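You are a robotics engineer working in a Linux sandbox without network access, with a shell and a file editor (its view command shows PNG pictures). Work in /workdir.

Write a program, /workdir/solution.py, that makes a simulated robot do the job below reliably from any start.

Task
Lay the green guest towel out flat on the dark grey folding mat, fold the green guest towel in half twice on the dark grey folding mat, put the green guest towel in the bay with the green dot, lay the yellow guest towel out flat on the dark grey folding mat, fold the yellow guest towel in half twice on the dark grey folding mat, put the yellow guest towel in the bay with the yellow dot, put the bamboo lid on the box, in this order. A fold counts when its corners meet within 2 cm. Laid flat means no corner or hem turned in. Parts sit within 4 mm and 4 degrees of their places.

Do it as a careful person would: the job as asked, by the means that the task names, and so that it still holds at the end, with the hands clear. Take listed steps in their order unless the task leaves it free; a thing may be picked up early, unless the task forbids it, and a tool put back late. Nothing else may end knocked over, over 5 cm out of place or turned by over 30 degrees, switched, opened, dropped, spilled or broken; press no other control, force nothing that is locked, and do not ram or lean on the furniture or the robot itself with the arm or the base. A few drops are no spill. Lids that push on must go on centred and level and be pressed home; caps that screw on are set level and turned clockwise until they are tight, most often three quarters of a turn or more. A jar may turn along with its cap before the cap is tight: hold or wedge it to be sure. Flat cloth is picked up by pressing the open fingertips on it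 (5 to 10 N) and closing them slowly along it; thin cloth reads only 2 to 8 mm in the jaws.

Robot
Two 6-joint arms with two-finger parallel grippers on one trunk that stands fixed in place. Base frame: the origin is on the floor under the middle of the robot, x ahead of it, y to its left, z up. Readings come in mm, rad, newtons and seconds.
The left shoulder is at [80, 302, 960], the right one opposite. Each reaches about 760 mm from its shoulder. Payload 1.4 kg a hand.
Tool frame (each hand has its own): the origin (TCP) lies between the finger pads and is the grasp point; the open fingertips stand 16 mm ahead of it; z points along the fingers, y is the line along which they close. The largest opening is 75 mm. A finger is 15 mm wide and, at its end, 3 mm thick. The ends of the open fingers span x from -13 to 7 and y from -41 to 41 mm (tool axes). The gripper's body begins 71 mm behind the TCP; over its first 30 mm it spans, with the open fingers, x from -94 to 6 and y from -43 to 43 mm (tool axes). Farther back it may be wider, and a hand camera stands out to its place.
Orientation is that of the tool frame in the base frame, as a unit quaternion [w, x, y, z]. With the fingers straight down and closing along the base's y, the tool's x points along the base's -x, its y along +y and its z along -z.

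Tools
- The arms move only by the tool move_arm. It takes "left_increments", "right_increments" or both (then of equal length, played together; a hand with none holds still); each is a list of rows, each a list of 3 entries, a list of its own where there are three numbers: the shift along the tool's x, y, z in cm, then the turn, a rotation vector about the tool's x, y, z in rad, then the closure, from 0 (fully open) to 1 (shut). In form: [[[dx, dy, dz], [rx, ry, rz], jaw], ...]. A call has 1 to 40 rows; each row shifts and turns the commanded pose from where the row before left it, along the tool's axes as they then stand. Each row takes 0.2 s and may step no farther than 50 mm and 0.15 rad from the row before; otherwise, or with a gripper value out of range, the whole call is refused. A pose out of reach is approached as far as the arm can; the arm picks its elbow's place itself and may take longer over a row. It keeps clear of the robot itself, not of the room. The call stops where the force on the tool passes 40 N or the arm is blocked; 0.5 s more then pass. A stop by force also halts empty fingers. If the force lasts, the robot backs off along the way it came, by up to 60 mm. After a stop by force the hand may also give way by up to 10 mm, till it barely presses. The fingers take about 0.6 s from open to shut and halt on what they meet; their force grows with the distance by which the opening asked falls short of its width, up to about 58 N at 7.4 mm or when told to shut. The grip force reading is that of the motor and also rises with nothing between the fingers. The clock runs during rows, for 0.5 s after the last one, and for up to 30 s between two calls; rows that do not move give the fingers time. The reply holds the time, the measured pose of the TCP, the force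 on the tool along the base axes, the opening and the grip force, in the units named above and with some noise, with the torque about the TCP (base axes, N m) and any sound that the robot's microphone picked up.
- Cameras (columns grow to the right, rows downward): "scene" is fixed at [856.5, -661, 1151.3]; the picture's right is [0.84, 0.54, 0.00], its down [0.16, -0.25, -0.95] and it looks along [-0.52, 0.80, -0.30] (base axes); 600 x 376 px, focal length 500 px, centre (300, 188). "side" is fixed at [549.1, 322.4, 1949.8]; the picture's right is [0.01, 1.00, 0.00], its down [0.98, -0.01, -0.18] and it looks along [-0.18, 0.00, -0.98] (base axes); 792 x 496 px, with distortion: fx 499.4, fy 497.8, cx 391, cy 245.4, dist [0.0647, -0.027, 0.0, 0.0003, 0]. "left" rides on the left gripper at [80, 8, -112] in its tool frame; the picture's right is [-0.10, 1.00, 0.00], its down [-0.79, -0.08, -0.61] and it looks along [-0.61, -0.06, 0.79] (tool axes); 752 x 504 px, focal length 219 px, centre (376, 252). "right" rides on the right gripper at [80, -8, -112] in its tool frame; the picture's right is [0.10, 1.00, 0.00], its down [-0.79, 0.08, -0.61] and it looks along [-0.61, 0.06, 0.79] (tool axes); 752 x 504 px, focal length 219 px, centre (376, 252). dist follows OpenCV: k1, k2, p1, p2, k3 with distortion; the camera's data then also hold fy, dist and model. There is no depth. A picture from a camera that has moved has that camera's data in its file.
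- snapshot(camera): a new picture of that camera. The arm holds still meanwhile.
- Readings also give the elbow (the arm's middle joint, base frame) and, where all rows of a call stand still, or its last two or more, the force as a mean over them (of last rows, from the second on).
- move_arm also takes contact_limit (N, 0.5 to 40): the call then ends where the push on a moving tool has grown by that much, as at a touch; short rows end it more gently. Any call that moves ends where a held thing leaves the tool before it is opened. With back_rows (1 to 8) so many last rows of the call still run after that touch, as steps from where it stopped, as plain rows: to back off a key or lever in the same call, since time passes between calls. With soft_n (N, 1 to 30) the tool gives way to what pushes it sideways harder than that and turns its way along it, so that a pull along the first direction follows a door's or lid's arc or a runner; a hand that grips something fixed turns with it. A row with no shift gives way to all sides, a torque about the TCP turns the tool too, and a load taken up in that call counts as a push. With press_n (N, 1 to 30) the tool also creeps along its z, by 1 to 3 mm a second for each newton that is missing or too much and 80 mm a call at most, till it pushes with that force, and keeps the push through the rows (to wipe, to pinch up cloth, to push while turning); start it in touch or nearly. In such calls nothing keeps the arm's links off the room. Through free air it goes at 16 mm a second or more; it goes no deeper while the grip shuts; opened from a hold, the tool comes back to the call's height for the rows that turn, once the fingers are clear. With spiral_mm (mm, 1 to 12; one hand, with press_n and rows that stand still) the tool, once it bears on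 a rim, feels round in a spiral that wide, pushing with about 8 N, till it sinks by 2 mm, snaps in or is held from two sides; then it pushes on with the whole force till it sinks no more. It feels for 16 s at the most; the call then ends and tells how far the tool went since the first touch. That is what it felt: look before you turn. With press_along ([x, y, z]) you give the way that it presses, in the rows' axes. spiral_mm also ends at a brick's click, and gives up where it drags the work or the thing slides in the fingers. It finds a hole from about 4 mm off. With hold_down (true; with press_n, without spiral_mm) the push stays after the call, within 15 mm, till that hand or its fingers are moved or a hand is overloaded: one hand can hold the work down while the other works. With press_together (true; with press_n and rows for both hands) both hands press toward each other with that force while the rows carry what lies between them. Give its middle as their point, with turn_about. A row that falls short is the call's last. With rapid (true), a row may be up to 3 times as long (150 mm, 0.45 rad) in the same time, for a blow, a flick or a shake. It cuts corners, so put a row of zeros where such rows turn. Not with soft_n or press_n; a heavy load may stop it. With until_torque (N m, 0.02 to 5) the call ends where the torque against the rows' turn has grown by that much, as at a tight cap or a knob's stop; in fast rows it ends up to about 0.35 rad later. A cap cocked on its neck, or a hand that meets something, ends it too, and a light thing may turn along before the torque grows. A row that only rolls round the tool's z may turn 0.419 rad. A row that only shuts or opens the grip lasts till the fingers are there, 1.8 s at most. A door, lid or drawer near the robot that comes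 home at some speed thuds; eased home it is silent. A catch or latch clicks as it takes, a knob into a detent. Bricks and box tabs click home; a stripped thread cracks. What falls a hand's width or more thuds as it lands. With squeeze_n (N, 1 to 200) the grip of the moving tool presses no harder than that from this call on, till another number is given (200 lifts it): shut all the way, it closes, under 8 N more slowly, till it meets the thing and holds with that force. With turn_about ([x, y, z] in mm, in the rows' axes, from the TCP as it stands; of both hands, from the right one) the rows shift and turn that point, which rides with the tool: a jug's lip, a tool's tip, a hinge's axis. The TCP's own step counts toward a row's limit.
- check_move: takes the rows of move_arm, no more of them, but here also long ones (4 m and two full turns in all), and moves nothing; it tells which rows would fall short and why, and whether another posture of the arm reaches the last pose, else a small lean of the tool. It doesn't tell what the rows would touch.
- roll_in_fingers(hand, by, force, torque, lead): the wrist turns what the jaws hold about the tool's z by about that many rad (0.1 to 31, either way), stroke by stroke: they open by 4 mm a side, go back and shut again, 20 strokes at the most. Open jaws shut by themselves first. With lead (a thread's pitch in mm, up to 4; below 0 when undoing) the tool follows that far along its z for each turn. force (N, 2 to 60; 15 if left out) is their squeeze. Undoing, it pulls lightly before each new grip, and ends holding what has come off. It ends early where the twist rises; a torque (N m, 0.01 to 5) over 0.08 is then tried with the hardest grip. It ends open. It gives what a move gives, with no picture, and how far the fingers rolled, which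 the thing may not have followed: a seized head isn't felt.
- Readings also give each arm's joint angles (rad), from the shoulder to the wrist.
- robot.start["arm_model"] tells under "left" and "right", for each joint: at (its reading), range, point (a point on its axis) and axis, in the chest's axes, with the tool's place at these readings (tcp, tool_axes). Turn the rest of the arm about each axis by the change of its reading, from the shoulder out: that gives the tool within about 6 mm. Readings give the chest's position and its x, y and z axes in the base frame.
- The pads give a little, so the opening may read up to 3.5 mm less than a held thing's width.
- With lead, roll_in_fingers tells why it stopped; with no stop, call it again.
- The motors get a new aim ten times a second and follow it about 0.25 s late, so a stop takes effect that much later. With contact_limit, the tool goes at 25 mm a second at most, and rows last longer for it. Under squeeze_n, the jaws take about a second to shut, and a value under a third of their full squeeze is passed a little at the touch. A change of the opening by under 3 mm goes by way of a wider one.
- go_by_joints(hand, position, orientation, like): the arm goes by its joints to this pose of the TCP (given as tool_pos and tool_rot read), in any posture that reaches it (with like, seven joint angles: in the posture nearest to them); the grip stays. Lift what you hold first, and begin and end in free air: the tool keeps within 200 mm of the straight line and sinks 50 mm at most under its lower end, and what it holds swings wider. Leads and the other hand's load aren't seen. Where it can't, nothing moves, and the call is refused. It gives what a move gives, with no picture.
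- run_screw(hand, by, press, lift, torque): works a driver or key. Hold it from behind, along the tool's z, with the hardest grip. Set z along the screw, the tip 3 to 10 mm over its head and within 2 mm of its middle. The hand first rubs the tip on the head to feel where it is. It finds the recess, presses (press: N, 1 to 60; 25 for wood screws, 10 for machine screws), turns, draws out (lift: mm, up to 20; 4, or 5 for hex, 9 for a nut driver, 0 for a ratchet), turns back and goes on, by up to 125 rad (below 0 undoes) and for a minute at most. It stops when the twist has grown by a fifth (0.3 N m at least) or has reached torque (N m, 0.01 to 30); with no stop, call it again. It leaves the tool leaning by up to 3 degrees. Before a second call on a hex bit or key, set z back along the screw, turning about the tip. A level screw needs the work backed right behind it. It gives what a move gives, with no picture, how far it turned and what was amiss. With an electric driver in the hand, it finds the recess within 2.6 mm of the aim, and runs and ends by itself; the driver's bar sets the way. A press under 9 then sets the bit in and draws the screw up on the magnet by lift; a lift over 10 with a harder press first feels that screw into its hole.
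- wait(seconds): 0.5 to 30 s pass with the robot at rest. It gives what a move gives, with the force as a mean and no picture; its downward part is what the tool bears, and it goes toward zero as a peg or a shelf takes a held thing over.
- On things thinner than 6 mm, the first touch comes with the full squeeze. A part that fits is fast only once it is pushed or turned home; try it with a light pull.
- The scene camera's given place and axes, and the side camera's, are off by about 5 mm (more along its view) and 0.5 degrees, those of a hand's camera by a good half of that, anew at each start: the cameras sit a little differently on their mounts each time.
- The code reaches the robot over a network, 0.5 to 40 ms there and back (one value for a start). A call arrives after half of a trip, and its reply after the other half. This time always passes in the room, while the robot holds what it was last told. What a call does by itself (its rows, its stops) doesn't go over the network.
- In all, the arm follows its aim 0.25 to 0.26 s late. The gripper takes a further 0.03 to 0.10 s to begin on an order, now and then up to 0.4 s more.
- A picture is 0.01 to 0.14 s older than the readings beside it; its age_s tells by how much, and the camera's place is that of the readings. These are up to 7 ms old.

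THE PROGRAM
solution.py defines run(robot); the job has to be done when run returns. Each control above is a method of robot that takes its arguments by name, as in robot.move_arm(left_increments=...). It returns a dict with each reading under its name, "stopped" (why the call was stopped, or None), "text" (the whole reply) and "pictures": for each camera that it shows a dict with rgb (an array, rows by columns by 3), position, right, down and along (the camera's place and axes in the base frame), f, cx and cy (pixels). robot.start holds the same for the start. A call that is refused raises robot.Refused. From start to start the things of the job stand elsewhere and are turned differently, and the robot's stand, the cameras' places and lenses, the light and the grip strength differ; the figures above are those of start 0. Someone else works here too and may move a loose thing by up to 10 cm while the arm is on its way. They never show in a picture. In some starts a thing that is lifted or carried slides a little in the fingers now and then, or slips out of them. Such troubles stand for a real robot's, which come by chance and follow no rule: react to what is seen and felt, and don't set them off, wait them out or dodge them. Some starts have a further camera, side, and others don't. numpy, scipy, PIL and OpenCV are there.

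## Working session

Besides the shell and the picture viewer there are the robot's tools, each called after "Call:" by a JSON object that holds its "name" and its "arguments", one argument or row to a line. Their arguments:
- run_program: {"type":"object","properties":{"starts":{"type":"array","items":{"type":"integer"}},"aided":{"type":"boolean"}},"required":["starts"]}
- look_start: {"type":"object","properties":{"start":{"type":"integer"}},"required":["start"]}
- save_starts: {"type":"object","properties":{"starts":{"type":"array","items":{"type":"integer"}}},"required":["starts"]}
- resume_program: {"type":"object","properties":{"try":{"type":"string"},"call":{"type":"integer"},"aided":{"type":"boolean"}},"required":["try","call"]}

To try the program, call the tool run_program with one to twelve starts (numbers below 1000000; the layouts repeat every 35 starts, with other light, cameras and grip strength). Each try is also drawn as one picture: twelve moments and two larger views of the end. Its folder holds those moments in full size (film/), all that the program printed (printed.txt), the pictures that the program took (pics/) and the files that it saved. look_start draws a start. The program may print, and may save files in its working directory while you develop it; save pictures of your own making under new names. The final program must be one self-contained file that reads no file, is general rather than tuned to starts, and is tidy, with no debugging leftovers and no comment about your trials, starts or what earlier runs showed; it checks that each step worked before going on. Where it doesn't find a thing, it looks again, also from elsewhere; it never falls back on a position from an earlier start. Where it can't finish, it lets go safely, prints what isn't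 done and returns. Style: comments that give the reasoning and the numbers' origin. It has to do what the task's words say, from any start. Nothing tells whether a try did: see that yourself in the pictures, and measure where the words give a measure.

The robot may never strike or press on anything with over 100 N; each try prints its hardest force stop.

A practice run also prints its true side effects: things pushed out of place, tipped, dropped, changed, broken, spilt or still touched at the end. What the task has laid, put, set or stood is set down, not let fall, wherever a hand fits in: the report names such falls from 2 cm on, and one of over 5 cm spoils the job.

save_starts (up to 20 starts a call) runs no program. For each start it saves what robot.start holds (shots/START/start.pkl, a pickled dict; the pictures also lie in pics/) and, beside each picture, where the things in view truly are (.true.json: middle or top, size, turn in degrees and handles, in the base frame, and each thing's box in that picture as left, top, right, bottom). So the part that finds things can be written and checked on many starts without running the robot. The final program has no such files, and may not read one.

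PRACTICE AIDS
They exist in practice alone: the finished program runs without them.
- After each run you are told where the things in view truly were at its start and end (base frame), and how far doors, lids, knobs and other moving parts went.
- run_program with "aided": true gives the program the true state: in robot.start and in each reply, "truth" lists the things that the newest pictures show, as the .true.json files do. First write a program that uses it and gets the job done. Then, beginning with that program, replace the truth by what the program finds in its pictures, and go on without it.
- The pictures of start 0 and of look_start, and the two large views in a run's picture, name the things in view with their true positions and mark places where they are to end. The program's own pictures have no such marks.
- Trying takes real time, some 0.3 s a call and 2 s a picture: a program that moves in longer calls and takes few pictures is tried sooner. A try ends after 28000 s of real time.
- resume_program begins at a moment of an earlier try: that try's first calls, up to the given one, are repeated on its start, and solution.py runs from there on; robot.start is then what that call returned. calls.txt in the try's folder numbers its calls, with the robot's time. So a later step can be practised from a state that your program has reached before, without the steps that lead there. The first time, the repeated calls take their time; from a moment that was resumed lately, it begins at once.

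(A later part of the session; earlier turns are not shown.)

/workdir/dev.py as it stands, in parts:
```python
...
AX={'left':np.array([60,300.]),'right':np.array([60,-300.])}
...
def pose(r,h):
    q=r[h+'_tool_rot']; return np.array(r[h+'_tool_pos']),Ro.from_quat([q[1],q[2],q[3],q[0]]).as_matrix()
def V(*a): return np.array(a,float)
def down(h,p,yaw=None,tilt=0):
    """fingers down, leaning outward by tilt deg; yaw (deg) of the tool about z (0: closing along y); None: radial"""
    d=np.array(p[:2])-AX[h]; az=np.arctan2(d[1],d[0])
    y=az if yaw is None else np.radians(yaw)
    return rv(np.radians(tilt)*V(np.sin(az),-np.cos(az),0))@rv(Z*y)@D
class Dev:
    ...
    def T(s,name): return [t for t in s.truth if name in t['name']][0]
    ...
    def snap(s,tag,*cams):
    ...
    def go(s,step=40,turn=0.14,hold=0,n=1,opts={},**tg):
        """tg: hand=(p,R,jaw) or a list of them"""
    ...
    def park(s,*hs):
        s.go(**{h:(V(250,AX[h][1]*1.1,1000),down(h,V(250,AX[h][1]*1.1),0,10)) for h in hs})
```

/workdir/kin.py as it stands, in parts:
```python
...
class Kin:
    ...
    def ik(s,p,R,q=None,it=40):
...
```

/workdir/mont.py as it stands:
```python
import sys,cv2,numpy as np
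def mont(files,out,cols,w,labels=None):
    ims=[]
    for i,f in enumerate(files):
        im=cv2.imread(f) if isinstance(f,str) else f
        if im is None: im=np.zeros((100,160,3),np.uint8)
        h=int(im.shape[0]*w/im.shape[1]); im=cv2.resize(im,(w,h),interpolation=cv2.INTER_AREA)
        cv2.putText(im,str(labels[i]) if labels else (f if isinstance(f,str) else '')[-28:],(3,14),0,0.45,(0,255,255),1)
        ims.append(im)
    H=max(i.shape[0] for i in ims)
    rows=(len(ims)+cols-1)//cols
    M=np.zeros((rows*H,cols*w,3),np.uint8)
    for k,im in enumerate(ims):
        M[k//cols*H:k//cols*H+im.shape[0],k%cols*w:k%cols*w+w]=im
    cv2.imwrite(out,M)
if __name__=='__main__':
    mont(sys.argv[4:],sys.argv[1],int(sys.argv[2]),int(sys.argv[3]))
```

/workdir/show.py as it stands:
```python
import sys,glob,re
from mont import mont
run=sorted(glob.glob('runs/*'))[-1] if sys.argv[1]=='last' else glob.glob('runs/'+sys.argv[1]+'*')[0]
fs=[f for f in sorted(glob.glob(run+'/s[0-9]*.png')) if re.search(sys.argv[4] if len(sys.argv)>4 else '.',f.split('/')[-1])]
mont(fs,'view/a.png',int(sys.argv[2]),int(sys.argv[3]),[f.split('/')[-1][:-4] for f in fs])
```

View /workdir/view/a.png

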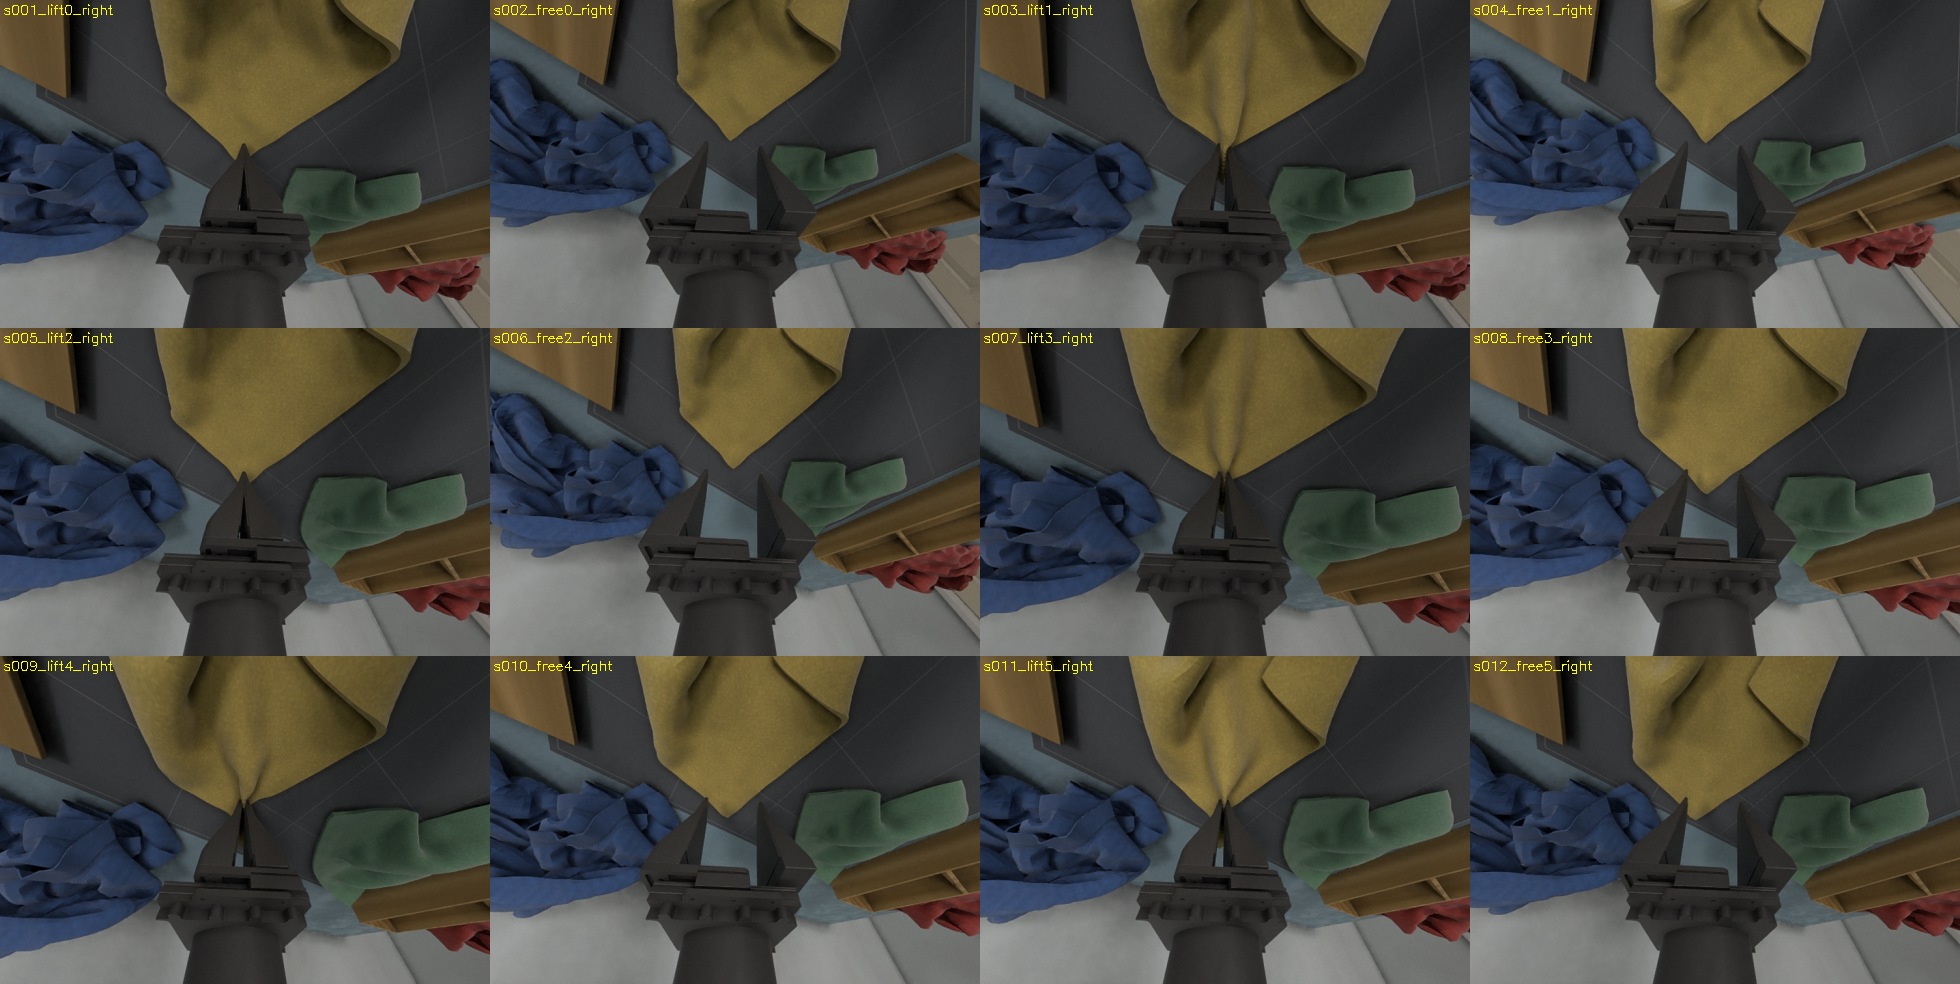

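```bash
cd /workdir; cat > solution.py <<'E'
import sys; sys.path.insert(0,'/workdir')
from dev import *
from kin import Kin
def run(robot):
    d=Dev(robot)
    rng=np.random.default_rng(1)
    m=np.array(d.T('mat')['top'])
    d.park('left','right')
    for h in ('left','right'):
        K=Kin(robot.start['arm_model'][h]); n=0; sg=1 if h=='left' else -1
        d.snap('park',h,'side')
        while n<18:
            p=V(m[0]+rng.uniform(-150,170),m[1]+sg*rng.uniform(-80,300),rng.uniform(850,1000))
            dd=p[:2]-AX[h]; az=np.degrees(np.arctan2(dd[1],dd[0]))
            R=down(h,p,az+rng.uniform(-60,60),rng.uniform(0,35))
            q,e=K.ik(p,R)
            if e>1 or np.min(np.minimum(q-K.rng[:,0],K.rng[:,1]-q))<0.15 or q[2]<0.7: continue
            n+=1
            d.go(hold=2,**{h:(p,R,[0,0.3,1][n%3])})
            if 'short' in d.r['text']: d.cmd[h]=pose(d.r,h)
            d.snap('c',h)
        d.park(h)
E
```

```text
(no output)
```

Call:
{"name": "run_program", "arguments": {
  "starts": [1,2,10,20],
  "aided": true
}}

```text
start 1: the program ran to its end; ended at 104 s after 79 calls; force stops 0; side effects: none; picture: runs/007_start1/film.png
truly, at the start (base frame, mm): green guest towel middle [550.0, 56.0, 757.0], its own corners [[548.0, 107.0, 743.0], [473.0, 65.0, 743.0], [545.0, -64.0, 747.0], [672.0, 128.0, 773.0]], 43% lying open; dark grey folding mat top [465.0, -95.0, 740.0], turned -90.0 degrees; bay with the green dot top [385.0, 265.0, 746.0], turned -90.0 degrees; yellow guest towel middle [478.0, -231.0, 755.0], its own corners [[526.0, -221.0, 743.0], [435.0, -289.0, 743.0], [467.0, -175.0, 748.0], [574.0, -119.0, 743.0]], 43% lying open; bay with the yellow dot top [555.0, 265.0, 746.0], turned -90.0 degrees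; bamboo lid middle [443.0, -422.0, 758.0], turned -89.0 degrees; bamboo towel box middle [470.0, 265.0, 767.0], turned -90.0 degrees
truly, at the end (base frame, mm): green guest towel middle [550.0, 56.0, 757.0], its own corners [[548.0, 107.0, 743.0], [473.0, 65.0, 743.0], [545.0, -64.0, 747.0], [672.0, 128.0, 773.0]], 43% lying open; dark grey folding mat top [465.0, -95.0, 740.0], turned -90.0 degrees; bay with the green dot top [385.0, 265.0, 746.0], turned -90.0 degrees; yellow guest towel middle [478.0, -231.0, 755.0], its own corners [[526.0, -221.0, 743.0], [435.0, -289.0, 743.0], [467.0, -175.0, 748.0], [574.0, -119.0, 743.0]], 43% lying open; bay with the yellow dot top [555.0, 265.0, 746.0], turned -90.0 degrees; bamboo lid middle [443.0, -422.0, 758.0], turned -89.0 degrees; bamboo towel box middle [470.0, 265.0, 767.0], turned -90.0 degrees; red t-shirt middle [480.0, 528.0, 770.0], its own corners (two of the hem, then the upper outer ends) [[432.0, 693.0, 750.0], [497.0, 608.0, 810.0], [608.0, 571.0, 751.0], [381.0, 621.0, 782.0]], the middle of its top edge [543.0, 378.0, 752.0], 19% lying open

start 2: the program ran to its end; ended at 96 s after 79 calls; force stops 0; side effects: none; picture: runs/007_start2/film.png
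truly, at the start (base frame, mm): green guest towel middle [463.0, 152.0, 756.0], its own corners [[463.0, 207.0, 743.0], [392.0, 158.0, 743.0], [470.0, 22.0, 747.0], [580.0, 229.0, 777.0]], 44% lying open; dark grey folding mat top [415.0, 5.0, 740.0], turned -90.0 degrees; bay with the green dot top [335.0, 365.0, 746.0], turned -90.0 degrees; yellow guest towel middle [385.0, -138.0, 754.0], its own corners [[426.0, -129.0, 743.0], [338.0, -201.0, 743.0], [366.0, -108.0, 772.0], [508.0, -44.0, 743.0]], 49% lying open; bay with the yellow dot top [505.0, 365.0, 746.0], turned -90.0 degrees; bamboo lid middle [404.0, -323.0, 758.0], turned -85.0 degrees; bamboo towel box middle [420.0, 365.0, 767.0], turned -90.0 degrees
truly, at the end (base frame, mm): green guest towel middle [463.0, 152.0, 756.0], its own corners [[463.0, 207.0, 743.0], [392.0, 158.0, 743.0], [470.0, 22.0, 747.0], [580.0, 229.0, 777.0]], 44% lying open; dark grey folding mat top [415.0, 5.0, 740.0], turned -90.0 degrees; bay with the green dot top [335.0, 365.0, 746.0], turned -90.0 degrees; yellow guest towel middle [385.0, -138.0, 754.0], its own corners [[426.0, -129.0, 743.0], [338.0, -201.0, 743.0], [366.0, -108.0, 772.0], [508.0, -44.0, 743.0]], 49% lying open; bay with the yellow dot top [505.0, 365.0, 746.0], turned -90.0 degrees; bamboo lid middle [404.0, -323.0, 758.0], turned -85.0 degrees; bamboo towel box middle [420.0, 365.0, 767.0], turned -90.0 degrees; red t-shirt middle [430.0, 628.0, 770.0], its own corners (two of the hem, then the upper outer ends) [[383.0, 793.0, 750.0], [447.0, 708.0, 810.0], [558.0, 671.0, 751.0], [331.0, 721.0, 782.0]], the middle of its top edge [493.0, 478.0, 752.0], 19% lying open

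start 10: the program ran to its end; ended at 94 s after 79 calls; force stops 0; side effects: none; picture: runs/007_start10/film.png
truly, at the start (base frame, mm): green guest towel middle [397.0, 45.0, 761.0], its own corners [[403.0, 90.0, 743.0], [323.0, 56.0, 743.0], [367.0, -20.0, 744.0], [523.0, 99.0, 771.0]], 35% lying open; dark grey folding mat top [365.0, -95.0, 740.0], turned -90.0 degrees; bay with the green dot top [285.0, 265.0, 746.0], turned -90.0 degrees; yellow guest towel middle [362.0, -239.0, 755.0], its own corners [[408.0, -231.0, 743.0], [314.0, -288.0, 744.0], [353.0, -200.0, 776.0], [484.0, -152.0, 743.0]], 47% lying open; bay with the yellow dot top [455.0, 265.0, 746.0], turned -90.0 degrees; bamboo lid middle [351.0, -421.0, 758.0], turned -81.0 degrees; bamboo towel box middle [370.0, 265.0, 767.0], turned -90.0 degrees; blue t-shirt middle [677.0, -328.0, 780.0], its own corners (two of the hem, then the upper outer ends) [[688.0, -325.0, 789.0], [644.0, -466.0, 781.0], [689.0, -356.0, 840.0], [535.0, -231.0, 743.0]], the middle of its top edge [581.0, -316.0, 768.0], 15% lying open
truly, at the end (base frame, mm): green guest towel middle [397.0, 45.0, 761.0], its own corners [[403.0, 90.0, 743.0], [323.0, 56.0, 743.0], [367.0, -20.0, 744.0], [523.0, 99.0, 771.0]], 35% lying open; dark grey folding mat top [365.0, -95.0, 740.0], turned -90.0 degrees; bay with the green dot top [285.0, 265.0, 746.0], turned -90.0 degrees; yellow guest towel middle [362.0, -239.0, 755.0], its own corners [[408.0, -231.0, 743.0], [314.0, -288.0, 744.0], [353.0, -200.0, 776.0], [484.0, -152.0, 743.0]], 47% lying open; bay with the yellow dot top [455.0, 265.0, 746.0], turned -90.0 degrees; bamboo lid middle [351.0, -421.0, 758.0], turned -81.0 degrees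; bamboo towel box middle [370.0, 265.0, 767.0], turned -90.0 degrees; red t-shirt middle [380.0, 528.0, 770.0], its own corners (two of the hem, then the upper outer ends) [[332.0, 693.0, 750.0], [397.0, 608.0, 810.0], [508.0, 571.0, 751.0], [281.0, 621.0, 782.0]], the middle of its top edge [443.0, 378.0, 752.0], 19% lying open

start 20: the program ran to its end; ended at 103 s after 79 calls; force stops 0; side effects: none; picture: runs/007_start20/film.png
truly, at the start (base frame, mm): green guest towel middle [592.0, 63.0, 757.0], its own corners [[600.0, 114.0, 743.0], [522.0, 81.0, 743.0], [576.0, -58.0, 747.0], [717.0, 123.0, 774.0]], 42% lying open; dark grey folding mat top [515.0, -95.0, 740.0], turned -90.0 degrees; bay with the green dot top [435.0, 265.0, 746.0], turned -90.0 degrees; yellow guest towel middle [465.0, -205.0, 754.0], its own corners [[512.0, -196.0, 743.0], [419.0, -261.0, 743.0], [453.0, -145.0, 748.0], [572.0, -91.0, 743.0]], 48% lying open; bay with the yellow dot top [605.0, 265.0, 746.0], turned -90.0 degrees; bamboo lid middle [506.0, -472.0, 758.0], turned -93.0 degrees; bamboo towel box middle [520.0, 265.0, 767.0], turned -90.0 degrees
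truly, at the end (base frame, mm): green guest towel middle [592.0, 63.0, 757.0], its own corners [[600.0, 114.0, 743.0], [522.0, 81.0, 743.0], [576.0, -58.0, 747.0], [717.0, 123.0, 774.0]], 42% lying open; dark grey folding mat top [515.0, -95.0, 740.0], turned -90.0 degrees; bay with the green dot top [435.0, 265.0, 746.0], turned -90.0 degrees; yellow guest towel middle [465.0, -205.0, 754.0], its own corners [[512.0, -196.0, 743.0], [419.0, -261.0, 743.0], [453.0, -145.0, 748.0], [572.0, -91.0, 743.0]], 48% lying open; bay with the yellow dot top [605.0, 265.0, 746.0], turned -90.0 degrees; bamboo lid middle [506.0, -472.0, 758.0], turned -93.0 degrees; bamboo towel box middle [520.0, 265.0, 767.0], turned -90.0 degrees; red t-shirt middle [530.0, 528.0, 770.0], its own corners (two of the hem, then the upper outer ends) [[482.0, 693.0, 750.0], [547.0, 608.0, 810.0], [658.0, 571.0, 751.0], [431.0, 621.0, 782.0]], the middle of its top edge [593.0, 378.0, 752.0], 19% lying open
```

```bash
cd /workdir; ls runs; for r in $(ls -d runs/* | tail -4); do tail -1 $r/log.txt; stat -c %y $r/solution.py $r/log.txt; done; python3 show.py last 6 326 'left|right'
```

```text
004_start2
005_start2
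006_start2
007_start1
007_start10
007_start2
007_start20
[188/104.4] right cmd [ 250. -330. 1000.] at [251.7, -329.8, 999.7] F [0.1, 0.7, 1.0] w 75.0 0.0  []
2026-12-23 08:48:42.869631681 +0000
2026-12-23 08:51:51.729798987 +0000
[175/93.7] right cmd [ 250. -330. 1000.] at [250.4, -329.2, 999.1] F [-1.1, 0.2, -1.5] w 75.0 0.0  []
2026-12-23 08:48:43.775276431 +0000
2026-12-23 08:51:39.753799525 +0000
[179/95.7] right cmd [ 250. -330. 1000.] at [249.5, -329.6, 997.9] F [-0.4, 1.7, -1.1] w 75.0 0.1  []
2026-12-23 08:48:43.604947126 +0000
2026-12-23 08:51:43.285799366 +0000
[196/102.7] right cmd [ 250. -330. 1000.] at [252.9, -330.8, 1001.0] F [1.9, -0.8, 1.8] w 75.0 0.0  []
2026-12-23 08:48:40.979882572 +0000
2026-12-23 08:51:58.589798679 +0000
```

View /workdir/view/a.png

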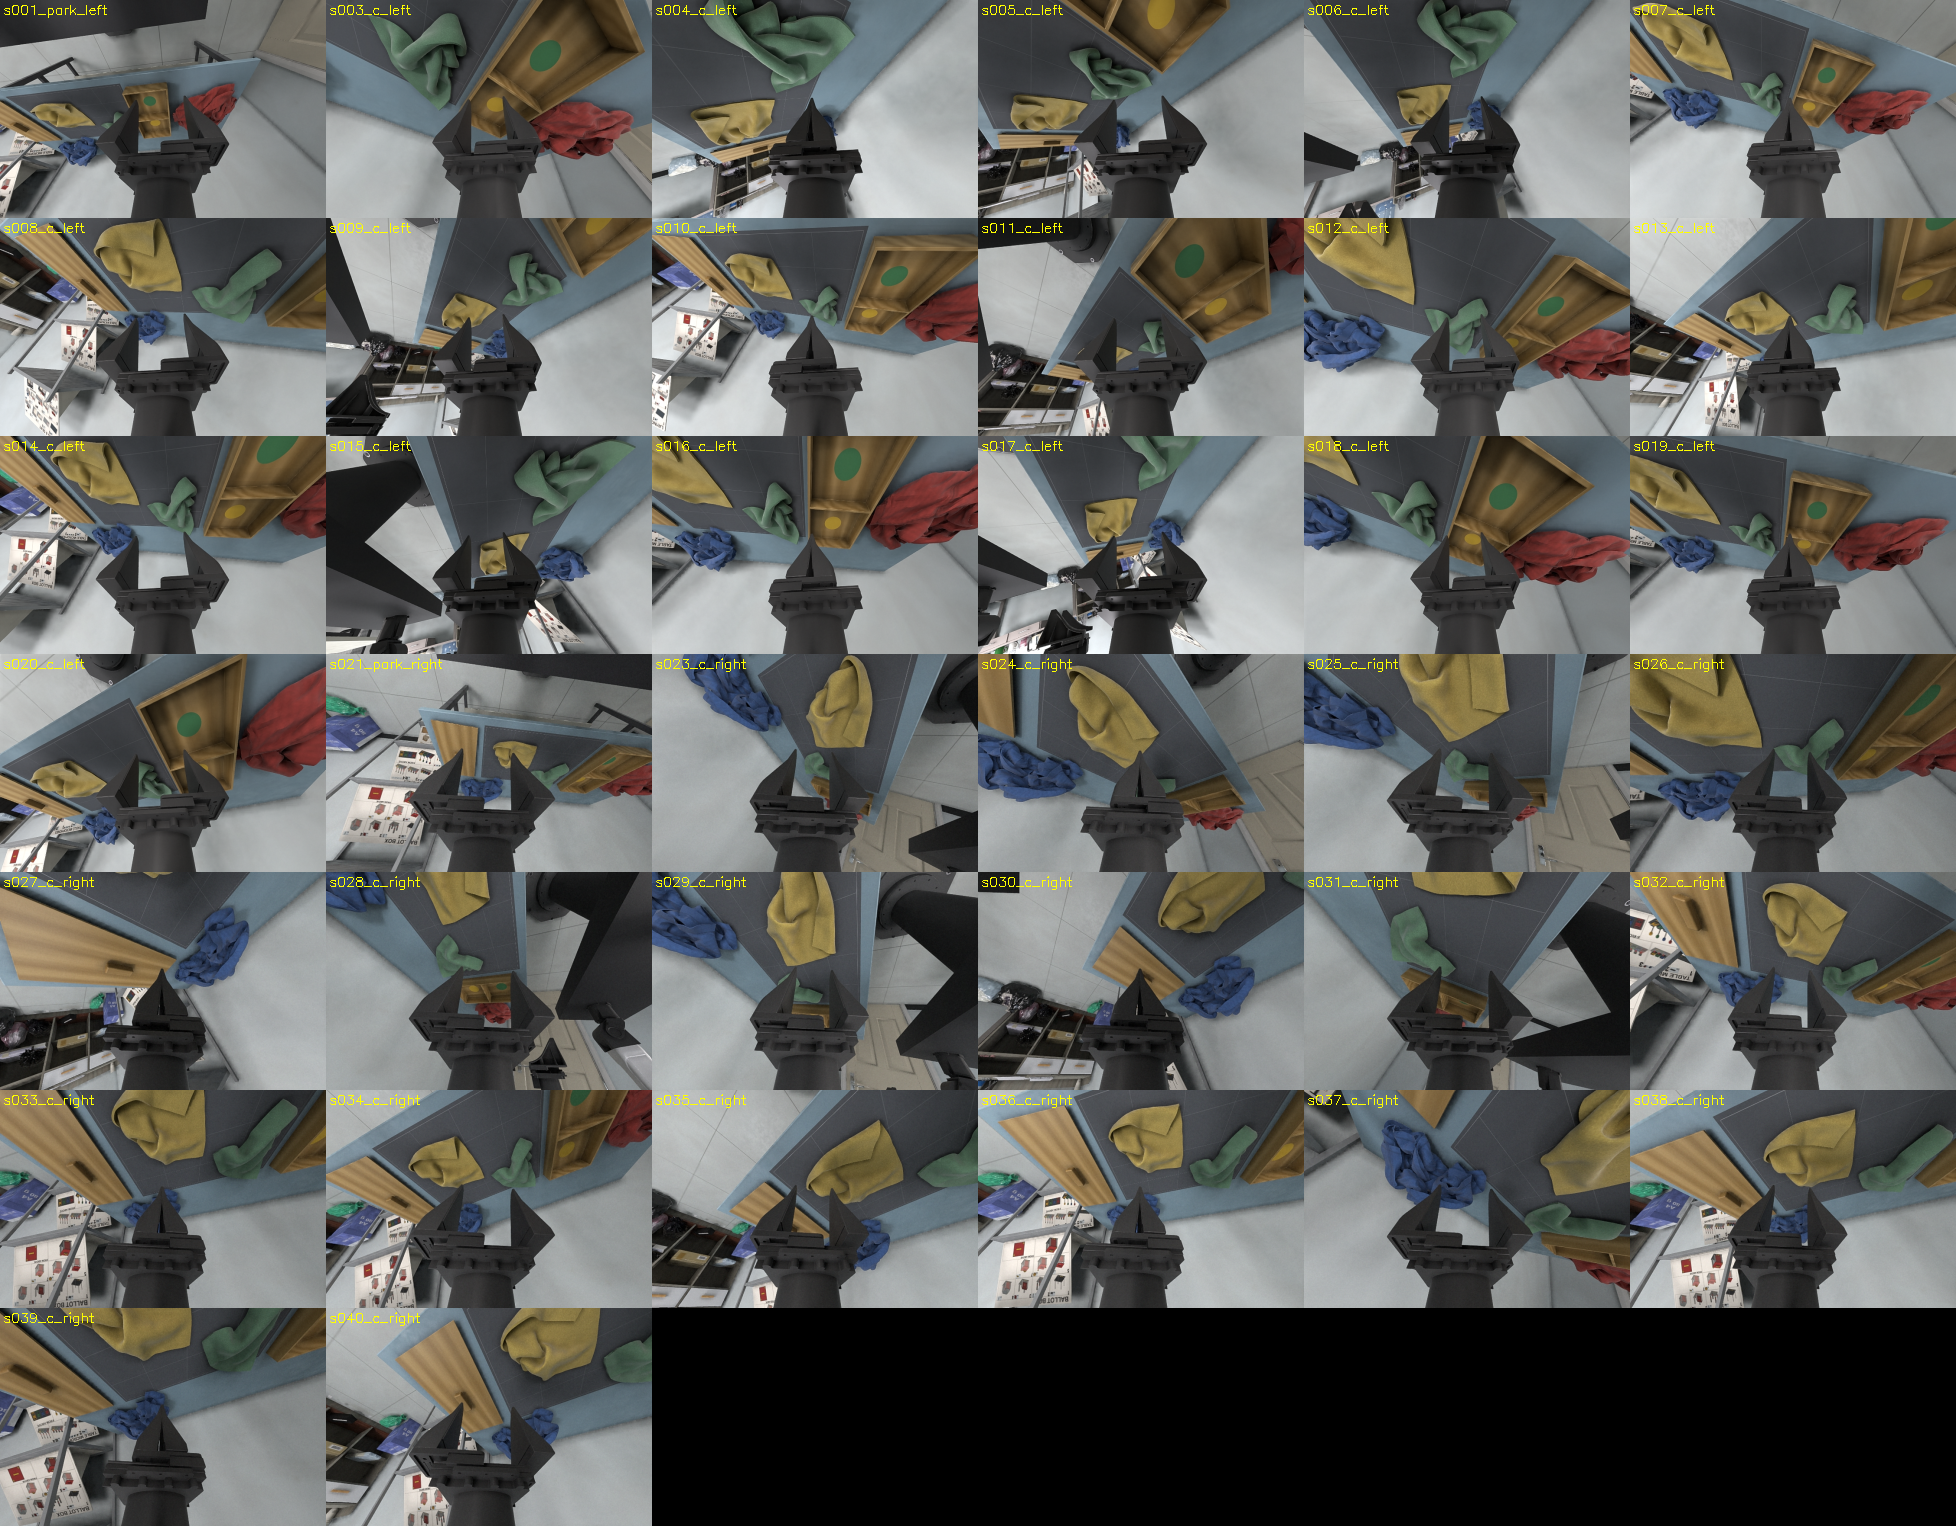

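```bash
cd /workdir; cat > vis.py <<'E'
import numpy as np, cv2, pickle, glob, json
from scipy.spatial.transform import Rotation as Ro
class Cam:
    def __init__(s,P,rgb=None):
        s.p=np.array(P['position'],float); s.R=Ro.from_matrix(np.array([P['right'],P['down'],P['along']]).T).as_matrix()
        s.f=np.array([P['f'],P.get('fy',P['f'])]); s.c=np.array([P['cx'],P['cy']])-0.5; s.dist=P.get('dist'); s.rgb=rgb if rgb is not None else P.get('rgb')
    def px(s,X):
        c=(np.asarray(X,float)-s.p)@s.R; z=np.maximum(c[...,2:],1e-3); u=c[...,:2]/z
        if s.dist is not None:
            k1,k2,p1,p2,k3=s.dist; x,y=u[...,0],u[...,1]; r=np.minimum(x*x+y*y,1.5); g=1+r*(k1+r*(k2+r*k3))
            u=np.stack([x*g+2*p1*x*y+p2*(r+2*x*x),y*g+p1*(r+2*y*y)+2*p2*x*y],-1)
        return u*s.f+s.c
    def top(s,x0,x1,y0,y1,z=740,res=1.0):
        X,Y=np.meshgrid(np.arange(x1,x0,-res),np.arange(y1,y0,-res),indexing='ij')
        u=s.px(np.stack([X,Y,np.full_like(X,z,dtype=float)],-1)).astype(np.float32)
        return cv2.remap(s.rgb,u[...,0],u[...,1],cv2.INTER_CUBIC)
def shots(run):
    run=glob.glob('runs/'+run)[0]
    S=pickle.load(open(run+'/shots.pkl','rb'))
    for s in S: s['C']=Cam(s['pic'],cv2.imread(run+'/'+s['file'])[...,::-1].copy())
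    return S
def truth(s,name): return [t for t in s['truth'] if name in t['name']][0]
def start(s):
    d=pickle.load(open(f'shots/{s}/start.pkl','rb')); T={}
    for f in glob.glob(f'shots/{s}/pics/*.true.json'):
        for t in json.load(open(f))['things']: T[t['name']]=t
    d['truth']=list(T.values()); return d
E
python3 - <<'E'
from vis import *
from mont import mont
ims=[]
for s,h in [(2,'left'),(15,'left'),(14,'left'),(31,'right')]:
    d=start(s); m=truth(d,'mat')['top']; C=Cam(d['pictures'][h])
    im=C.top(m[0]-260,m[0]+260,m[1]-480,m[1]+480)
    im=np.clip(im.astype(float)*2-40,0,255).astype(np.uint8)[...,::-1].copy()
    cv2.rectangle(im,(480-255,260-185),(480+255,260+185),(0,0,255),1)
    ims.append(im)
mont(ims,'view/a.png',2,960)
# colour statistics from the side camera
for s in list(range(1,35,3)):
    d=start(s); m=np.array(truth(d,'mat')['top']); out=[]
    for c in ('side','left'):
        C=Cam(d['pictures'][c])
        for off in ([-150,0,0],[-215,0,0],[270,50,0]):
            u=C.px(m+off).round().astype(int)
            if 2<u[0]<750 and 2<u[1]<490: out.append(np.median(C.rgb[u[1]-2:u[1]+3,u[0]-2:u[0]+3].reshape(-1,3),0).astype(int).tolist())
    print(s,out)
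E
```

```text
1 [[31, 32, 33], [67, 83, 87], [73, 91, 97], [62, 63, 63], [94, 105, 105], [85, 100, 102]]
4 [[54, 56, 59], [53, 55, 55], [71, 86, 91], [61, 61, 62], [101, 102, 94], [87, 101, 104]]
7 [[40, 41, 41], [39, 42, 40], [80, 92, 95], [41, 42, 42], [145, 144, 136], [86, 100, 104]]
10 [[52, 53, 56], [39, 39, 41], [96, 115, 123], [53, 56, 59], [97, 118, 128]]
13 [[49, 52, 54], [69, 77, 82], [92, 109, 118], [46, 47, 48], [162, 160, 157], [93, 109, 116]]
16 [[53, 56, 59], [66, 80, 87], [72, 87, 96], [48, 49, 51], [64, 73, 78], [68, 79, 85]]
19 [[61, 66, 66], [17, 20, 18], [105, 128, 132], [57, 60, 61], [82, 95, 99], [90, 112, 117]]
22 [[127, 127, 127], [125, 126, 124], [77, 90, 94], [48, 50, 52], [125, 127, 125], [84, 99, 107]]
25 [[39, 42, 41], [33, 34, 34], [72, 87, 89], [45, 48, 46], [62, 74, 73], [82, 99, 99]]
28 [[63, 67, 68], [81, 98, 104], [89, 107, 114], [67, 71, 71], [96, 105, 104], [93, 113, 118]]
31 [[32, 35, 34], [30, 37, 38], [75, 88, 90], [42, 43, 43], [31, 31, 29], [95, 111, 114]]
34 [[49, 50, 53], [58, 69, 73], [69, 83, 87], [41, 48, 51], [117, 129, 128], [66, 88, 96]]
```

View /workdir/view/a.png

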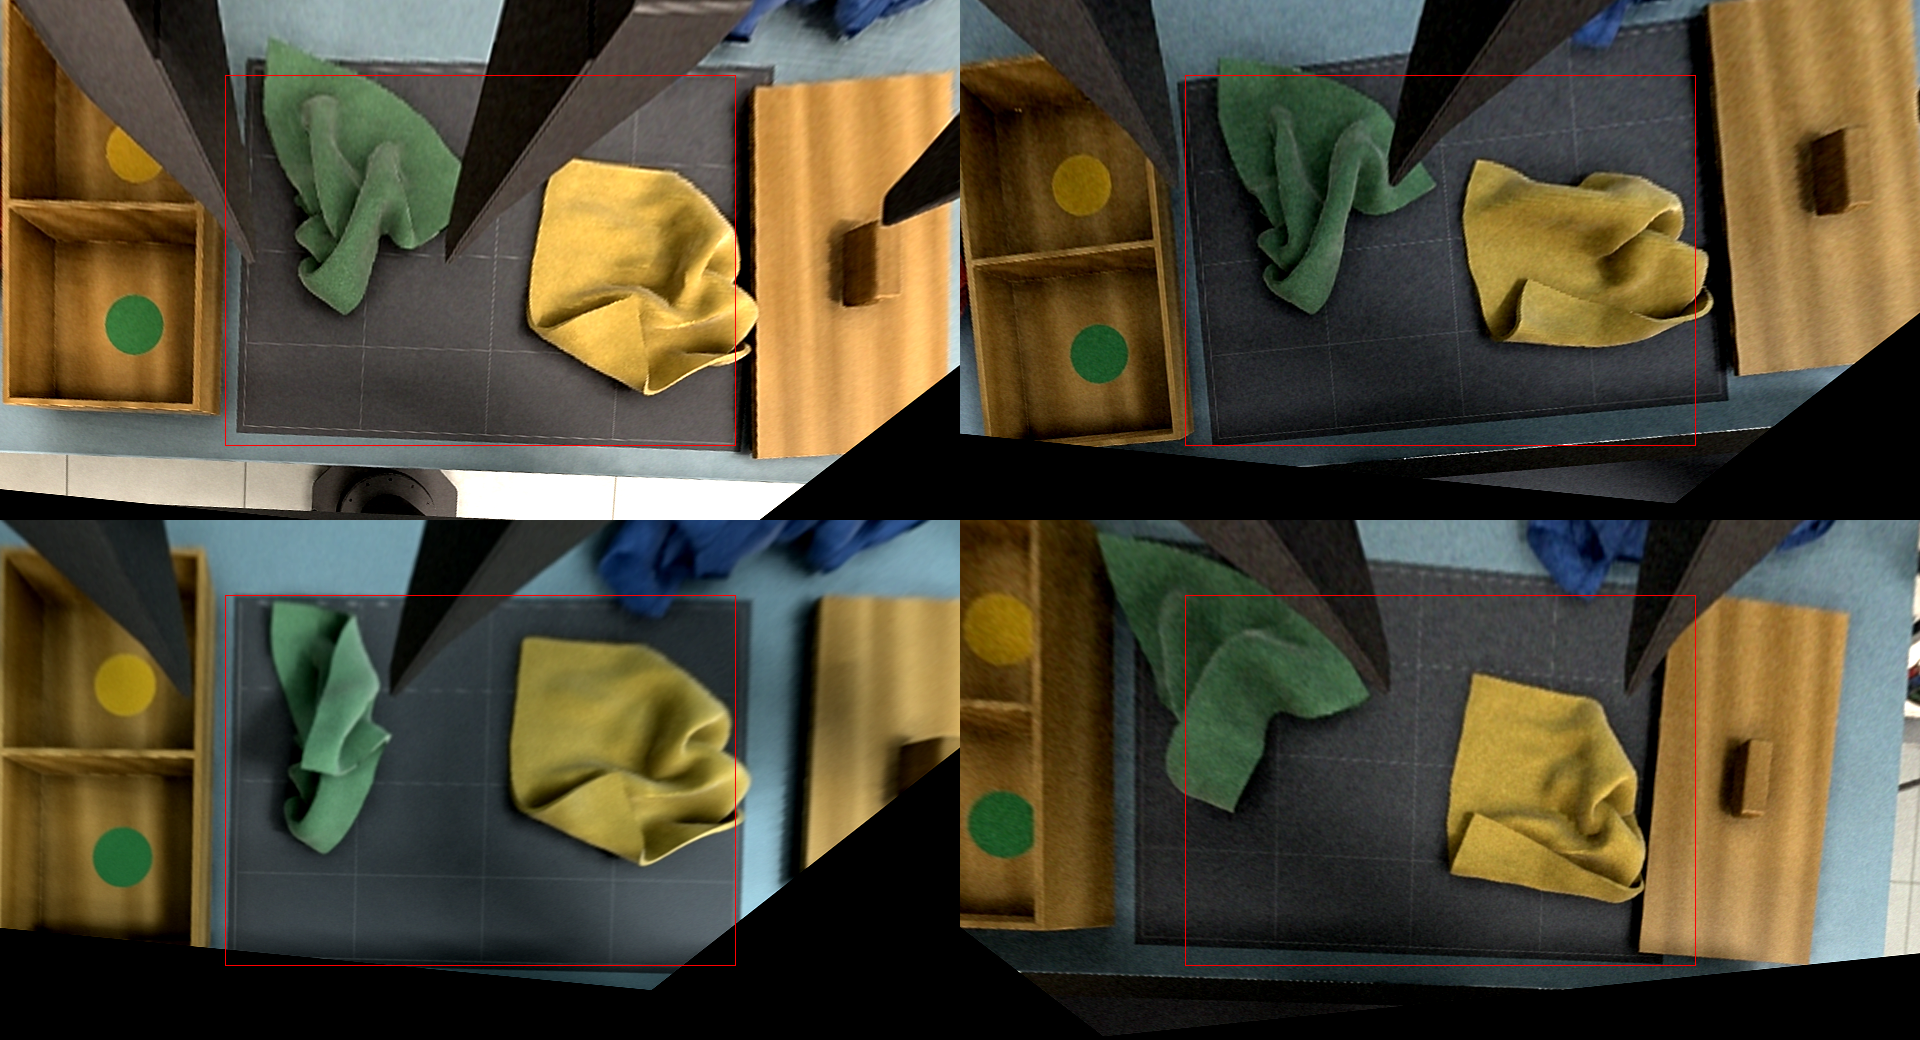

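```bash
cd /workdir; cat > loc.py <<'E'
from vis import *
import copy
from scipy import ndimage as ndi
def rv(v): return Ro.from_rotvec(v).as_matrix()
def pose(r,h):
    q=r[h+'_tool_rot']; return np.array(r[h+'_tool_pos']),Ro.from_quat([q[1],q[2],q[3],q[0]]).as_matrix()
def segs(lines,step):
    P=[];T=[];K=[];I=[]
    for i,(a,b,k) in enumerate(lines):
        a=np.array(a,float);b=np.array(b,float);L=np.linalg.norm(b-a);n=max(1,int(L/step))
        for t in (np.arange(n)+.5)/n: P.append(a+(b-a)*t);T.append((b-a)/L);K.append(k);I.append(i)
    return np.array(P),np.array(T),np.array(K),np.array(I)
def matmodel(inset=8):
    a,b=185,255; L=[]
    c=[(-a,-b,0),(a,-b,0),(a,b,0),(-a,b,0)]
    for i in range(4): L.append((c[i],c[(i+1)%4],0))
    for t in (-.5,0,.5):
        L.append(((t*a,-b+15,0),(t*a,b-15,0),1)); L.append(((-a+15,t*b,0),(a-15,t*b,0),1))
    return segs(L,10)
def own_mask(C,tp,tR,w):
    m=np.zeros(C.rgb.shape[:2],np.uint8)
    for s in (-1,1):
        pts=[(x,s*(w/2+y),z) for x,y,z in [(7,-1,18),(-13,-1,18),(7,5,18),(-13,5,18),(8,-1,-71),(8,26,-60),(8,26,-75),(-94,26,-60),(-94,-1,-60)]]
        cv2.fillConvexPoly(m,cv2.convexHull(C.px(np.array(pts)@tR.T+tp).astype(np.int32)),1)
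    u=C.px(np.array([(x,y,z) for x in (8,-94) for y in (-46,46) for z in (-62,-135)])@tR.T+tp)
    cv2.fillConvexPoly(m,cv2.convexHull(np.clip(u,-3000,3000).astype(np.int32)),1)
    return cv2.dilate(m,np.ones((11,11),np.uint8))>0
def profiles(C,L,P,T,W,half=5):
    u=C.px(P); a=C.px(P-T*half); b=C.px(P+T*half); t=b-a; n=np.stack([-t[:,1],t[:,0]],1)/np.maximum(np.linalg.norm(t,axis=1),1e-6)[:,None]
    s=np.arange(-W-4,W+5); k=np.linspace(-.5,.5,7)
    g=(u[:,None,None]+n[:,None,None]*s[None,:,None,None]+t[:,None,None]*k[None,None,:,None]).astype(np.float32)
    v=cv2.remap(L,g[...,0].reshape(len(P),-1),g[...,1].reshape(len(P),-1),cv2.INTER_LINEAR,borderValue=(np.nan,)*3).reshape(len(P),len(s),7,3).mean(2)
    return u,n,v
def response(v,K):
    m=v.shape[1]; at=lambda k:v[:,4+k:m-4+k]
    lum=v.mean(2); la=lambda k:lum[:,4+k:m-4+k]
    d=(at(2)+at(3)-at(-2)-at(-3))/2
    br=d[...,2]-d[...,0]; gr=d[...,1]-d[...,0]
    ins=(at(-2)+at(-3))/2
    grey=(np.abs(ins[...,2]-ins[...,0]-.05)<.25)&(np.abs(ins[...,1]-(ins[...,0]+ins[...,2])/2)<.12)
    step=(la(1)-la(-1))*np.clip((br-.02)/.06,0,1)*(br<.45)*(gr>0.02)*(gr<.35)*grey/.2
    ridge=(la(0)-np.maximum(la(2)+la(3),la(-2)+la(-3))/2)*grey*(np.abs(d).max(2)<.1)/.06
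    r=np.where(K[:,None]==0,step,ridge)
    return np.nan_to_num(np.maximum(r,0))
def moved(C,x,piv):
    D=copy.copy(C); R=rv(x[3:]); D.p=piv+R@(C.p-piv)+x[:3]; D.R=R@C.R; return D
def jac(C,P,n,piv):
    u=C.px(P); e=np.diag([.1]*3+[1e-3]*3)
    return np.stack([((moved(C,x,piv).px(P)-u)*n).sum(1)/x.sum() for x in e],1)
def localise(C,tp,tR,w,mat,sig=np.array([4,4,4,.05,.05,.05]),x0=None,dbg=False):
    L=np.log(C.rgb.astype(np.float32)+4); L[own_mask(C,tp,tR,w)]=np.nan
    P,T,K,I=matmodel(); P=P+mat
    x=np.zeros(6) if x0 is None else x0.copy(); rng=np.random.default_rng(0)
    def look(W):
        D=moved(C,x,tp); ok=((P-D.p)@D.R[:,2]>40); u=D.px(P); ok&=(u[:,0]>-W)&(u[:,0]<752+W)&(u[:,1]>-W)&(u[:,1]<504+W)
        u,n,v=profiles(D,L,P[ok],T[ok],W)
        # normals point to the outside of the mat
        out=np.cross(T[ok],[0,0,1]); fl=((D.px(P[ok]+out)-u)*n).sum(1)<0
        n[fl]*=-1; v[fl]=v[fl,::-1]
        return ok,u,n,response(v,K[ok]),jac(D,P[ok],n,tp+x[:3])
    for W,sc,bl in ((60,1,4),(30,.4,2.5),(14,.15,1.2)):
        ok,u,n,r,J=look(W)
        r=np.minimum(r,1)*np.where(K[ok]==0,1,.4)[:,None]
        r=ndi.gaussian_filter1d(ndi.maximum_filter1d(r,int(bl)*2+1,axis=1),bl/1.5,axis=1)
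        c=rng.normal(size=(3000,6))*sig*np.array([max(sc,.6)]*3+[sc]*3); c[0]=0
        i=np.clip(np.rint(c@J.T+W).astype(int),0,2*W)
        s=r[np.arange(len(r)),i].sum(1)-.5*(((c+x)/sig)**2).sum(1)
        x=x+c[s.argmax()]
    for W in (7,4,3,3):
        ok,u,n,r,J=look(W)
        k=r[:,1:-1].argmax(1)+1; i=np.arange(len(r)); a,b,c=r[i,k-1],r[i,k],r[i,k+1]
        off=k-W+np.clip((a-c)/np.minimum(2*(a+c-2*b),-1e-6),-.5,.5); good=(b>.35)&(b>=a)&(b>=c)
        dx=np.zeros(6)
        for it in range(8):
            e=off-J@dx; wt=good*np.minimum(b,1)/(1+(e/(W/5))**2)/.7**2
            H=J.T@(J*wt[:,None])+np.diag(sig**-2.); dx=np.linalg.solve(H,J.T@(wt*off)-x/sig**2)
        x=np.r_[x[:3]+dx[:3],Ro.from_matrix(rv(dx[3:])@rv(x[3:])).as_rotvec()]
    inl=good&(np.abs(e)<1)
    res=dict(x=x,H=H,n0=(inl&(K[ok]==0)).sum(),n1=(inl&(K[ok]==1)).sum(),rms=np.sqrt((e[inl]**2).mean()) if inl.any() else 9,u=u,inl=inl,e=e,I=I[ok],good=good,P=P[ok],n=n,off=off)
    return res
if __name__=='__main__':
    import sys,time
    from mont import mont
    S=shots(sys.argv[1]); ims=[]; out=[]
    for s in S:
        h=s['cam']
        if h not in('left','right'): continue
        tp,tR=pose(s['r'],h); t=time.time()
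        r=localise(s['C'],tp,tR,s['r'][h+'_grip_width'],np.array(truth(s,'mat')['top']))
        sd=np.sqrt(np.diag(np.linalg.inv(r['H'])))
        if len(sys.argv)>2: print(s['file'][:4],h[0],r['n0'],r['n1'],'%.2f'%r['rms'],r['x'][:3].round(1),np.degrees(r['x'][3:]).round(1),'tool',np.degrees(tR.T@r['x'][3:]).round(1),'sd',sd[:3].round(1),'%.2f'%(time.time()-t))
        im=s['C'].rgb[...,::-1].copy(); mk=own_mask(s['C'],tp,tR,s['r'][h+'_grip_width']); im[mk]=im[mk]//2+[60,0,60]
        for u,g in zip(r['u'],r['inl']): cv2.circle(im,tuple(int(v) for v in u),2,(0,255,0) if g else (0,0,255),-1)
        ims.append(im); out.append((h,s['r'],r))
    pickle.dump(out,open(f'view/loc_{sys.argv[1]}.pkl','wb'))
    mont(ims[:12],'view/a.png',4,490)
E
python3 loc.py 007_start20 v
```

```text
s001 l 96 87 0.17 [-7.   4.3  1.4] [ 0.1  3.4 -0.4] tool [-0.   3.4  0.5] sd [0.9 0.7 1.5] 0.16
s003 l 46 30 0.10 [-8.2  6.6 -0.4] [ 1.6  3.6 -0.2] tool [-3.5  1.7  0.3] sd [0.5 0.3 0.7] 0.06
s004 l 48 90 0.07 [ 2.  18.2 -6.8] [3.2 2.8 0.1] tool [1.5 3.9 0.8] sd [0.3 0.2 0.2] 0.10
s005 l 42 81 0.18 [-1.6 13.8 -4.3] [ 2.4  3.2 -0. ] tool [0.8 3.9 0.7] sd [0.4 0.4 0.4] 0.14
s006 l 88 91 0.06 [ 3.3 16.4 -4.8] [ 3.5  2.5 -0.1] tool [1.6 3.9 0.9] sd [0.4 0.3 0.3] 0.12
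s007 l 97 109 0.10 [-6.8  9.9 -2.1] [ 2.4  3.2 -0.3] tool [-3.3  2.2  0.6] sd [0.3 0.3 0.6] 0.12
s008 l 78 82 0.10 [  0.5  18.7 -11.2] [4.2 2.  0.1] tool [-3.7  2.7  0.8] sd [0.3 0.3 0.2] 0.10
s009 l 100 99 0.07 [ 2.8 18.2 -3.2] [ 3.9  1.9 -0.2] tool [-0.9  4.1  0.9] sd [0.4 0.4 0.4] 0.10
s010 l 151 110 0.08 [-4.2 13.6 -8.1] [ 3.3  2.6 -0.2] tool [-3.3  2.5  0.8] sd [0.3 0.3 0.4] 0.10
s011 l 69 40 0.11 [ 0.6 15.2  2.2] [ 3.   2.6 -0.4] tool [-0.4  3.9  0.7] sd [0.6 0.3 0.9] 0.11
s012 l 68 108 0.12 [-4.6 14.2 -0.6] [ 3.1  2.8 -0.2] tool [-4.   1.2  0.3] sd [0.2 0.2 0.2] 0.08
s013 l 110 73 0.07 [ 2.1 20.7 -3.6] [ 4.1  1.9 -0.2] tool [-2.8  3.4  0.6] sd [0.3 0.3 0.2] 0.10
s014 l 91 104 0.12 [-3.8 14.8 -7. ] [ 3.3  2.8 -0. ] tool [-3.2  2.9  0.6] sd [0.4 0.4 0.5] 0.13
s015 l 42 47 0.04 [ 8.4  0.  -1. ] [ 4.1  1.6 -0.2] tool [1.4 4.1 0.8] sd [0.3 4.  0.4] 0.12
s016 l 69 99 0.09 [-7.2  8.5 -1.9] [ 1.8  3.4 -0.2] tool [-2.2  3.1  0.5] sd [0.5 0.3 0.6] 0.11
s017 l 88 105 0.06 [ 6.  18.4 -6.3] [4.  1.9 0.1] tool [1.  4.2 1. ] sd [0.5 0.3 0.4] 0.11
s018 l 46 70 0.06 [-8.   5.9 -3.8] [ 1.6  3.5 -0.1] tool [-3.   2.4  0.4] sd [0.4 0.3 0.6] 0.09
s019 l 92 107 0.10 [-6.9 10.  -2.4] [ 1.9  3.3 -0. ] tool [-2.7  2.7  0.3] sd [0.3 0.3 0.5] 0.13
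s020 l 71 48 0.08 [-2.7 12.9  4. ] [ 2.1  3.  -0.3] tool [-1.1  3.4  0.4] sd [0.4 0.4 0.6] 0.11
s021 r 132 84 0.16 [-0.7  1.6  0.2] [ 0.  -1.   0.5] tool [-0.1 -1.  -0.5] sd [0.6 0.6 0.9] 0.10
s023 r 82 82 0.10 [-1.5  0.3  0.5] [-0.3 -0.6  0.5] tool [ 0.5 -0.2 -0.6] sd [0.3 0.4 0.3] 0.09
s024 r 107 94 0.12 [-0.3  0.2 -0.4] [-0.4 -0.8  0.4] tool [ 0.7 -0.4 -0.5] sd [0.2 0.2 0.2] 0.10
s025 r 64 84 0.09 [-1.1 -0.3 -1. ] [-0.5 -0.7  0.5] tool [ 0.6 -0.2 -0.7] sd [0.3 0.2 0.2] 0.09
s026 r 60 86 0.14 [ 1.4 -0.4 -2.5] [-0.8 -0.8  0.4] tool [ 0.7 -0.8 -0.6] sd [0.2 0.2 0.2] 0.08
s027 r 50 35 0.12 [0.5 0.4 1.3] [-0.2 -0.3  0.4] tool [-0.3 -0.2 -0.4] sd [0.4 0.6 0.5] 0.03
s028 r 71 96 0.10 [-2.   2.7 -2.3] [-0.6 -0.8  0.6] tool [ 0.8  0.1 -0.8] sd [0.7 0.7 0.6] 0.08
s029 r 67 77 0.09 [-1.8  1.1 -0.6] [-0.3 -0.7  0.6] tool [ 0.6 -0.1 -0.7] sd [0.3 0.3 0.4] 0.10
s030 r 74 61 0.12 [ 1.8 -0.4  0.5] [ 0.2 -0.6  0.7] tool [-0.6 -0.1 -0.6] sd [0.6 0.5 0.8] 0.07
s031 r 52 70 0.11 [-1.4 -1.4 -2.6] [-0.7 -0.7  0.6] tool [ 0.5  0.5 -0.9] sd [0.2 0.2 0.2] 0.08
s032 r 101 102 0.11 [0.2 1.8 0.4] [-0.3 -0.6  0.5] tool [ 0.2 -0.6 -0.6] sd [0.3 0.3 0.2] 0.10
s033 r 80 74 0.07 [0.7 1.9 0.2] [-0.4 -0.6  0.6] tool [ 0.  -0.6 -0.7] sd [0.4 0.5 0.3] 0.08
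s034 r 108 99 0.10 [ 0.6  2.3 -0.9] [-0.8 -0.8  0.5] tool [ 0.3 -1.  -0.7] sd [0.5 0.5 0.3] 0.12
s035 r 60 80 0.13 [1.5 0.3 0.3] [-0.2 -0.7  0.6] tool [-0.4 -0.6 -0.6] sd [0.2 0.3 0.3] 0.08
s036 r 85 98 0.11 [1.2 0.8 0.6] [-0.3 -0.6  0.4] tool [ 0.  -0.7 -0.4] sd [0.4 0.4 0.3] 0.09
s037 r 23 70 0.11 [-0.6  2.8 -0.5] [-0.1 -0.3  0.6] tool [ 0.  -0.4 -0.5] sd [0.5 0.3 0.3] 0.08
s038 r 61 77 0.13 [0.7 0.7 0.9] [-0.3 -0.6  0.4] tool [-0.1 -0.6 -0.5] sd [0.2 0.3 0.2] 0.10
s039 r 69 58 0.06 [0.9 0.2 1. ] [-0.6 -0.5  0.2] tool [ 0.2 -0.5 -0.5] sd [0.5 0.5 0.4] 0.08
s040 r 52 66 0.08 [1.8 0.4 0.9] [ 0.2 -0.5  0.5] tool [-0.5 -0.2 -0.5] sd [0.6 0.6 1.1] 0.09
```

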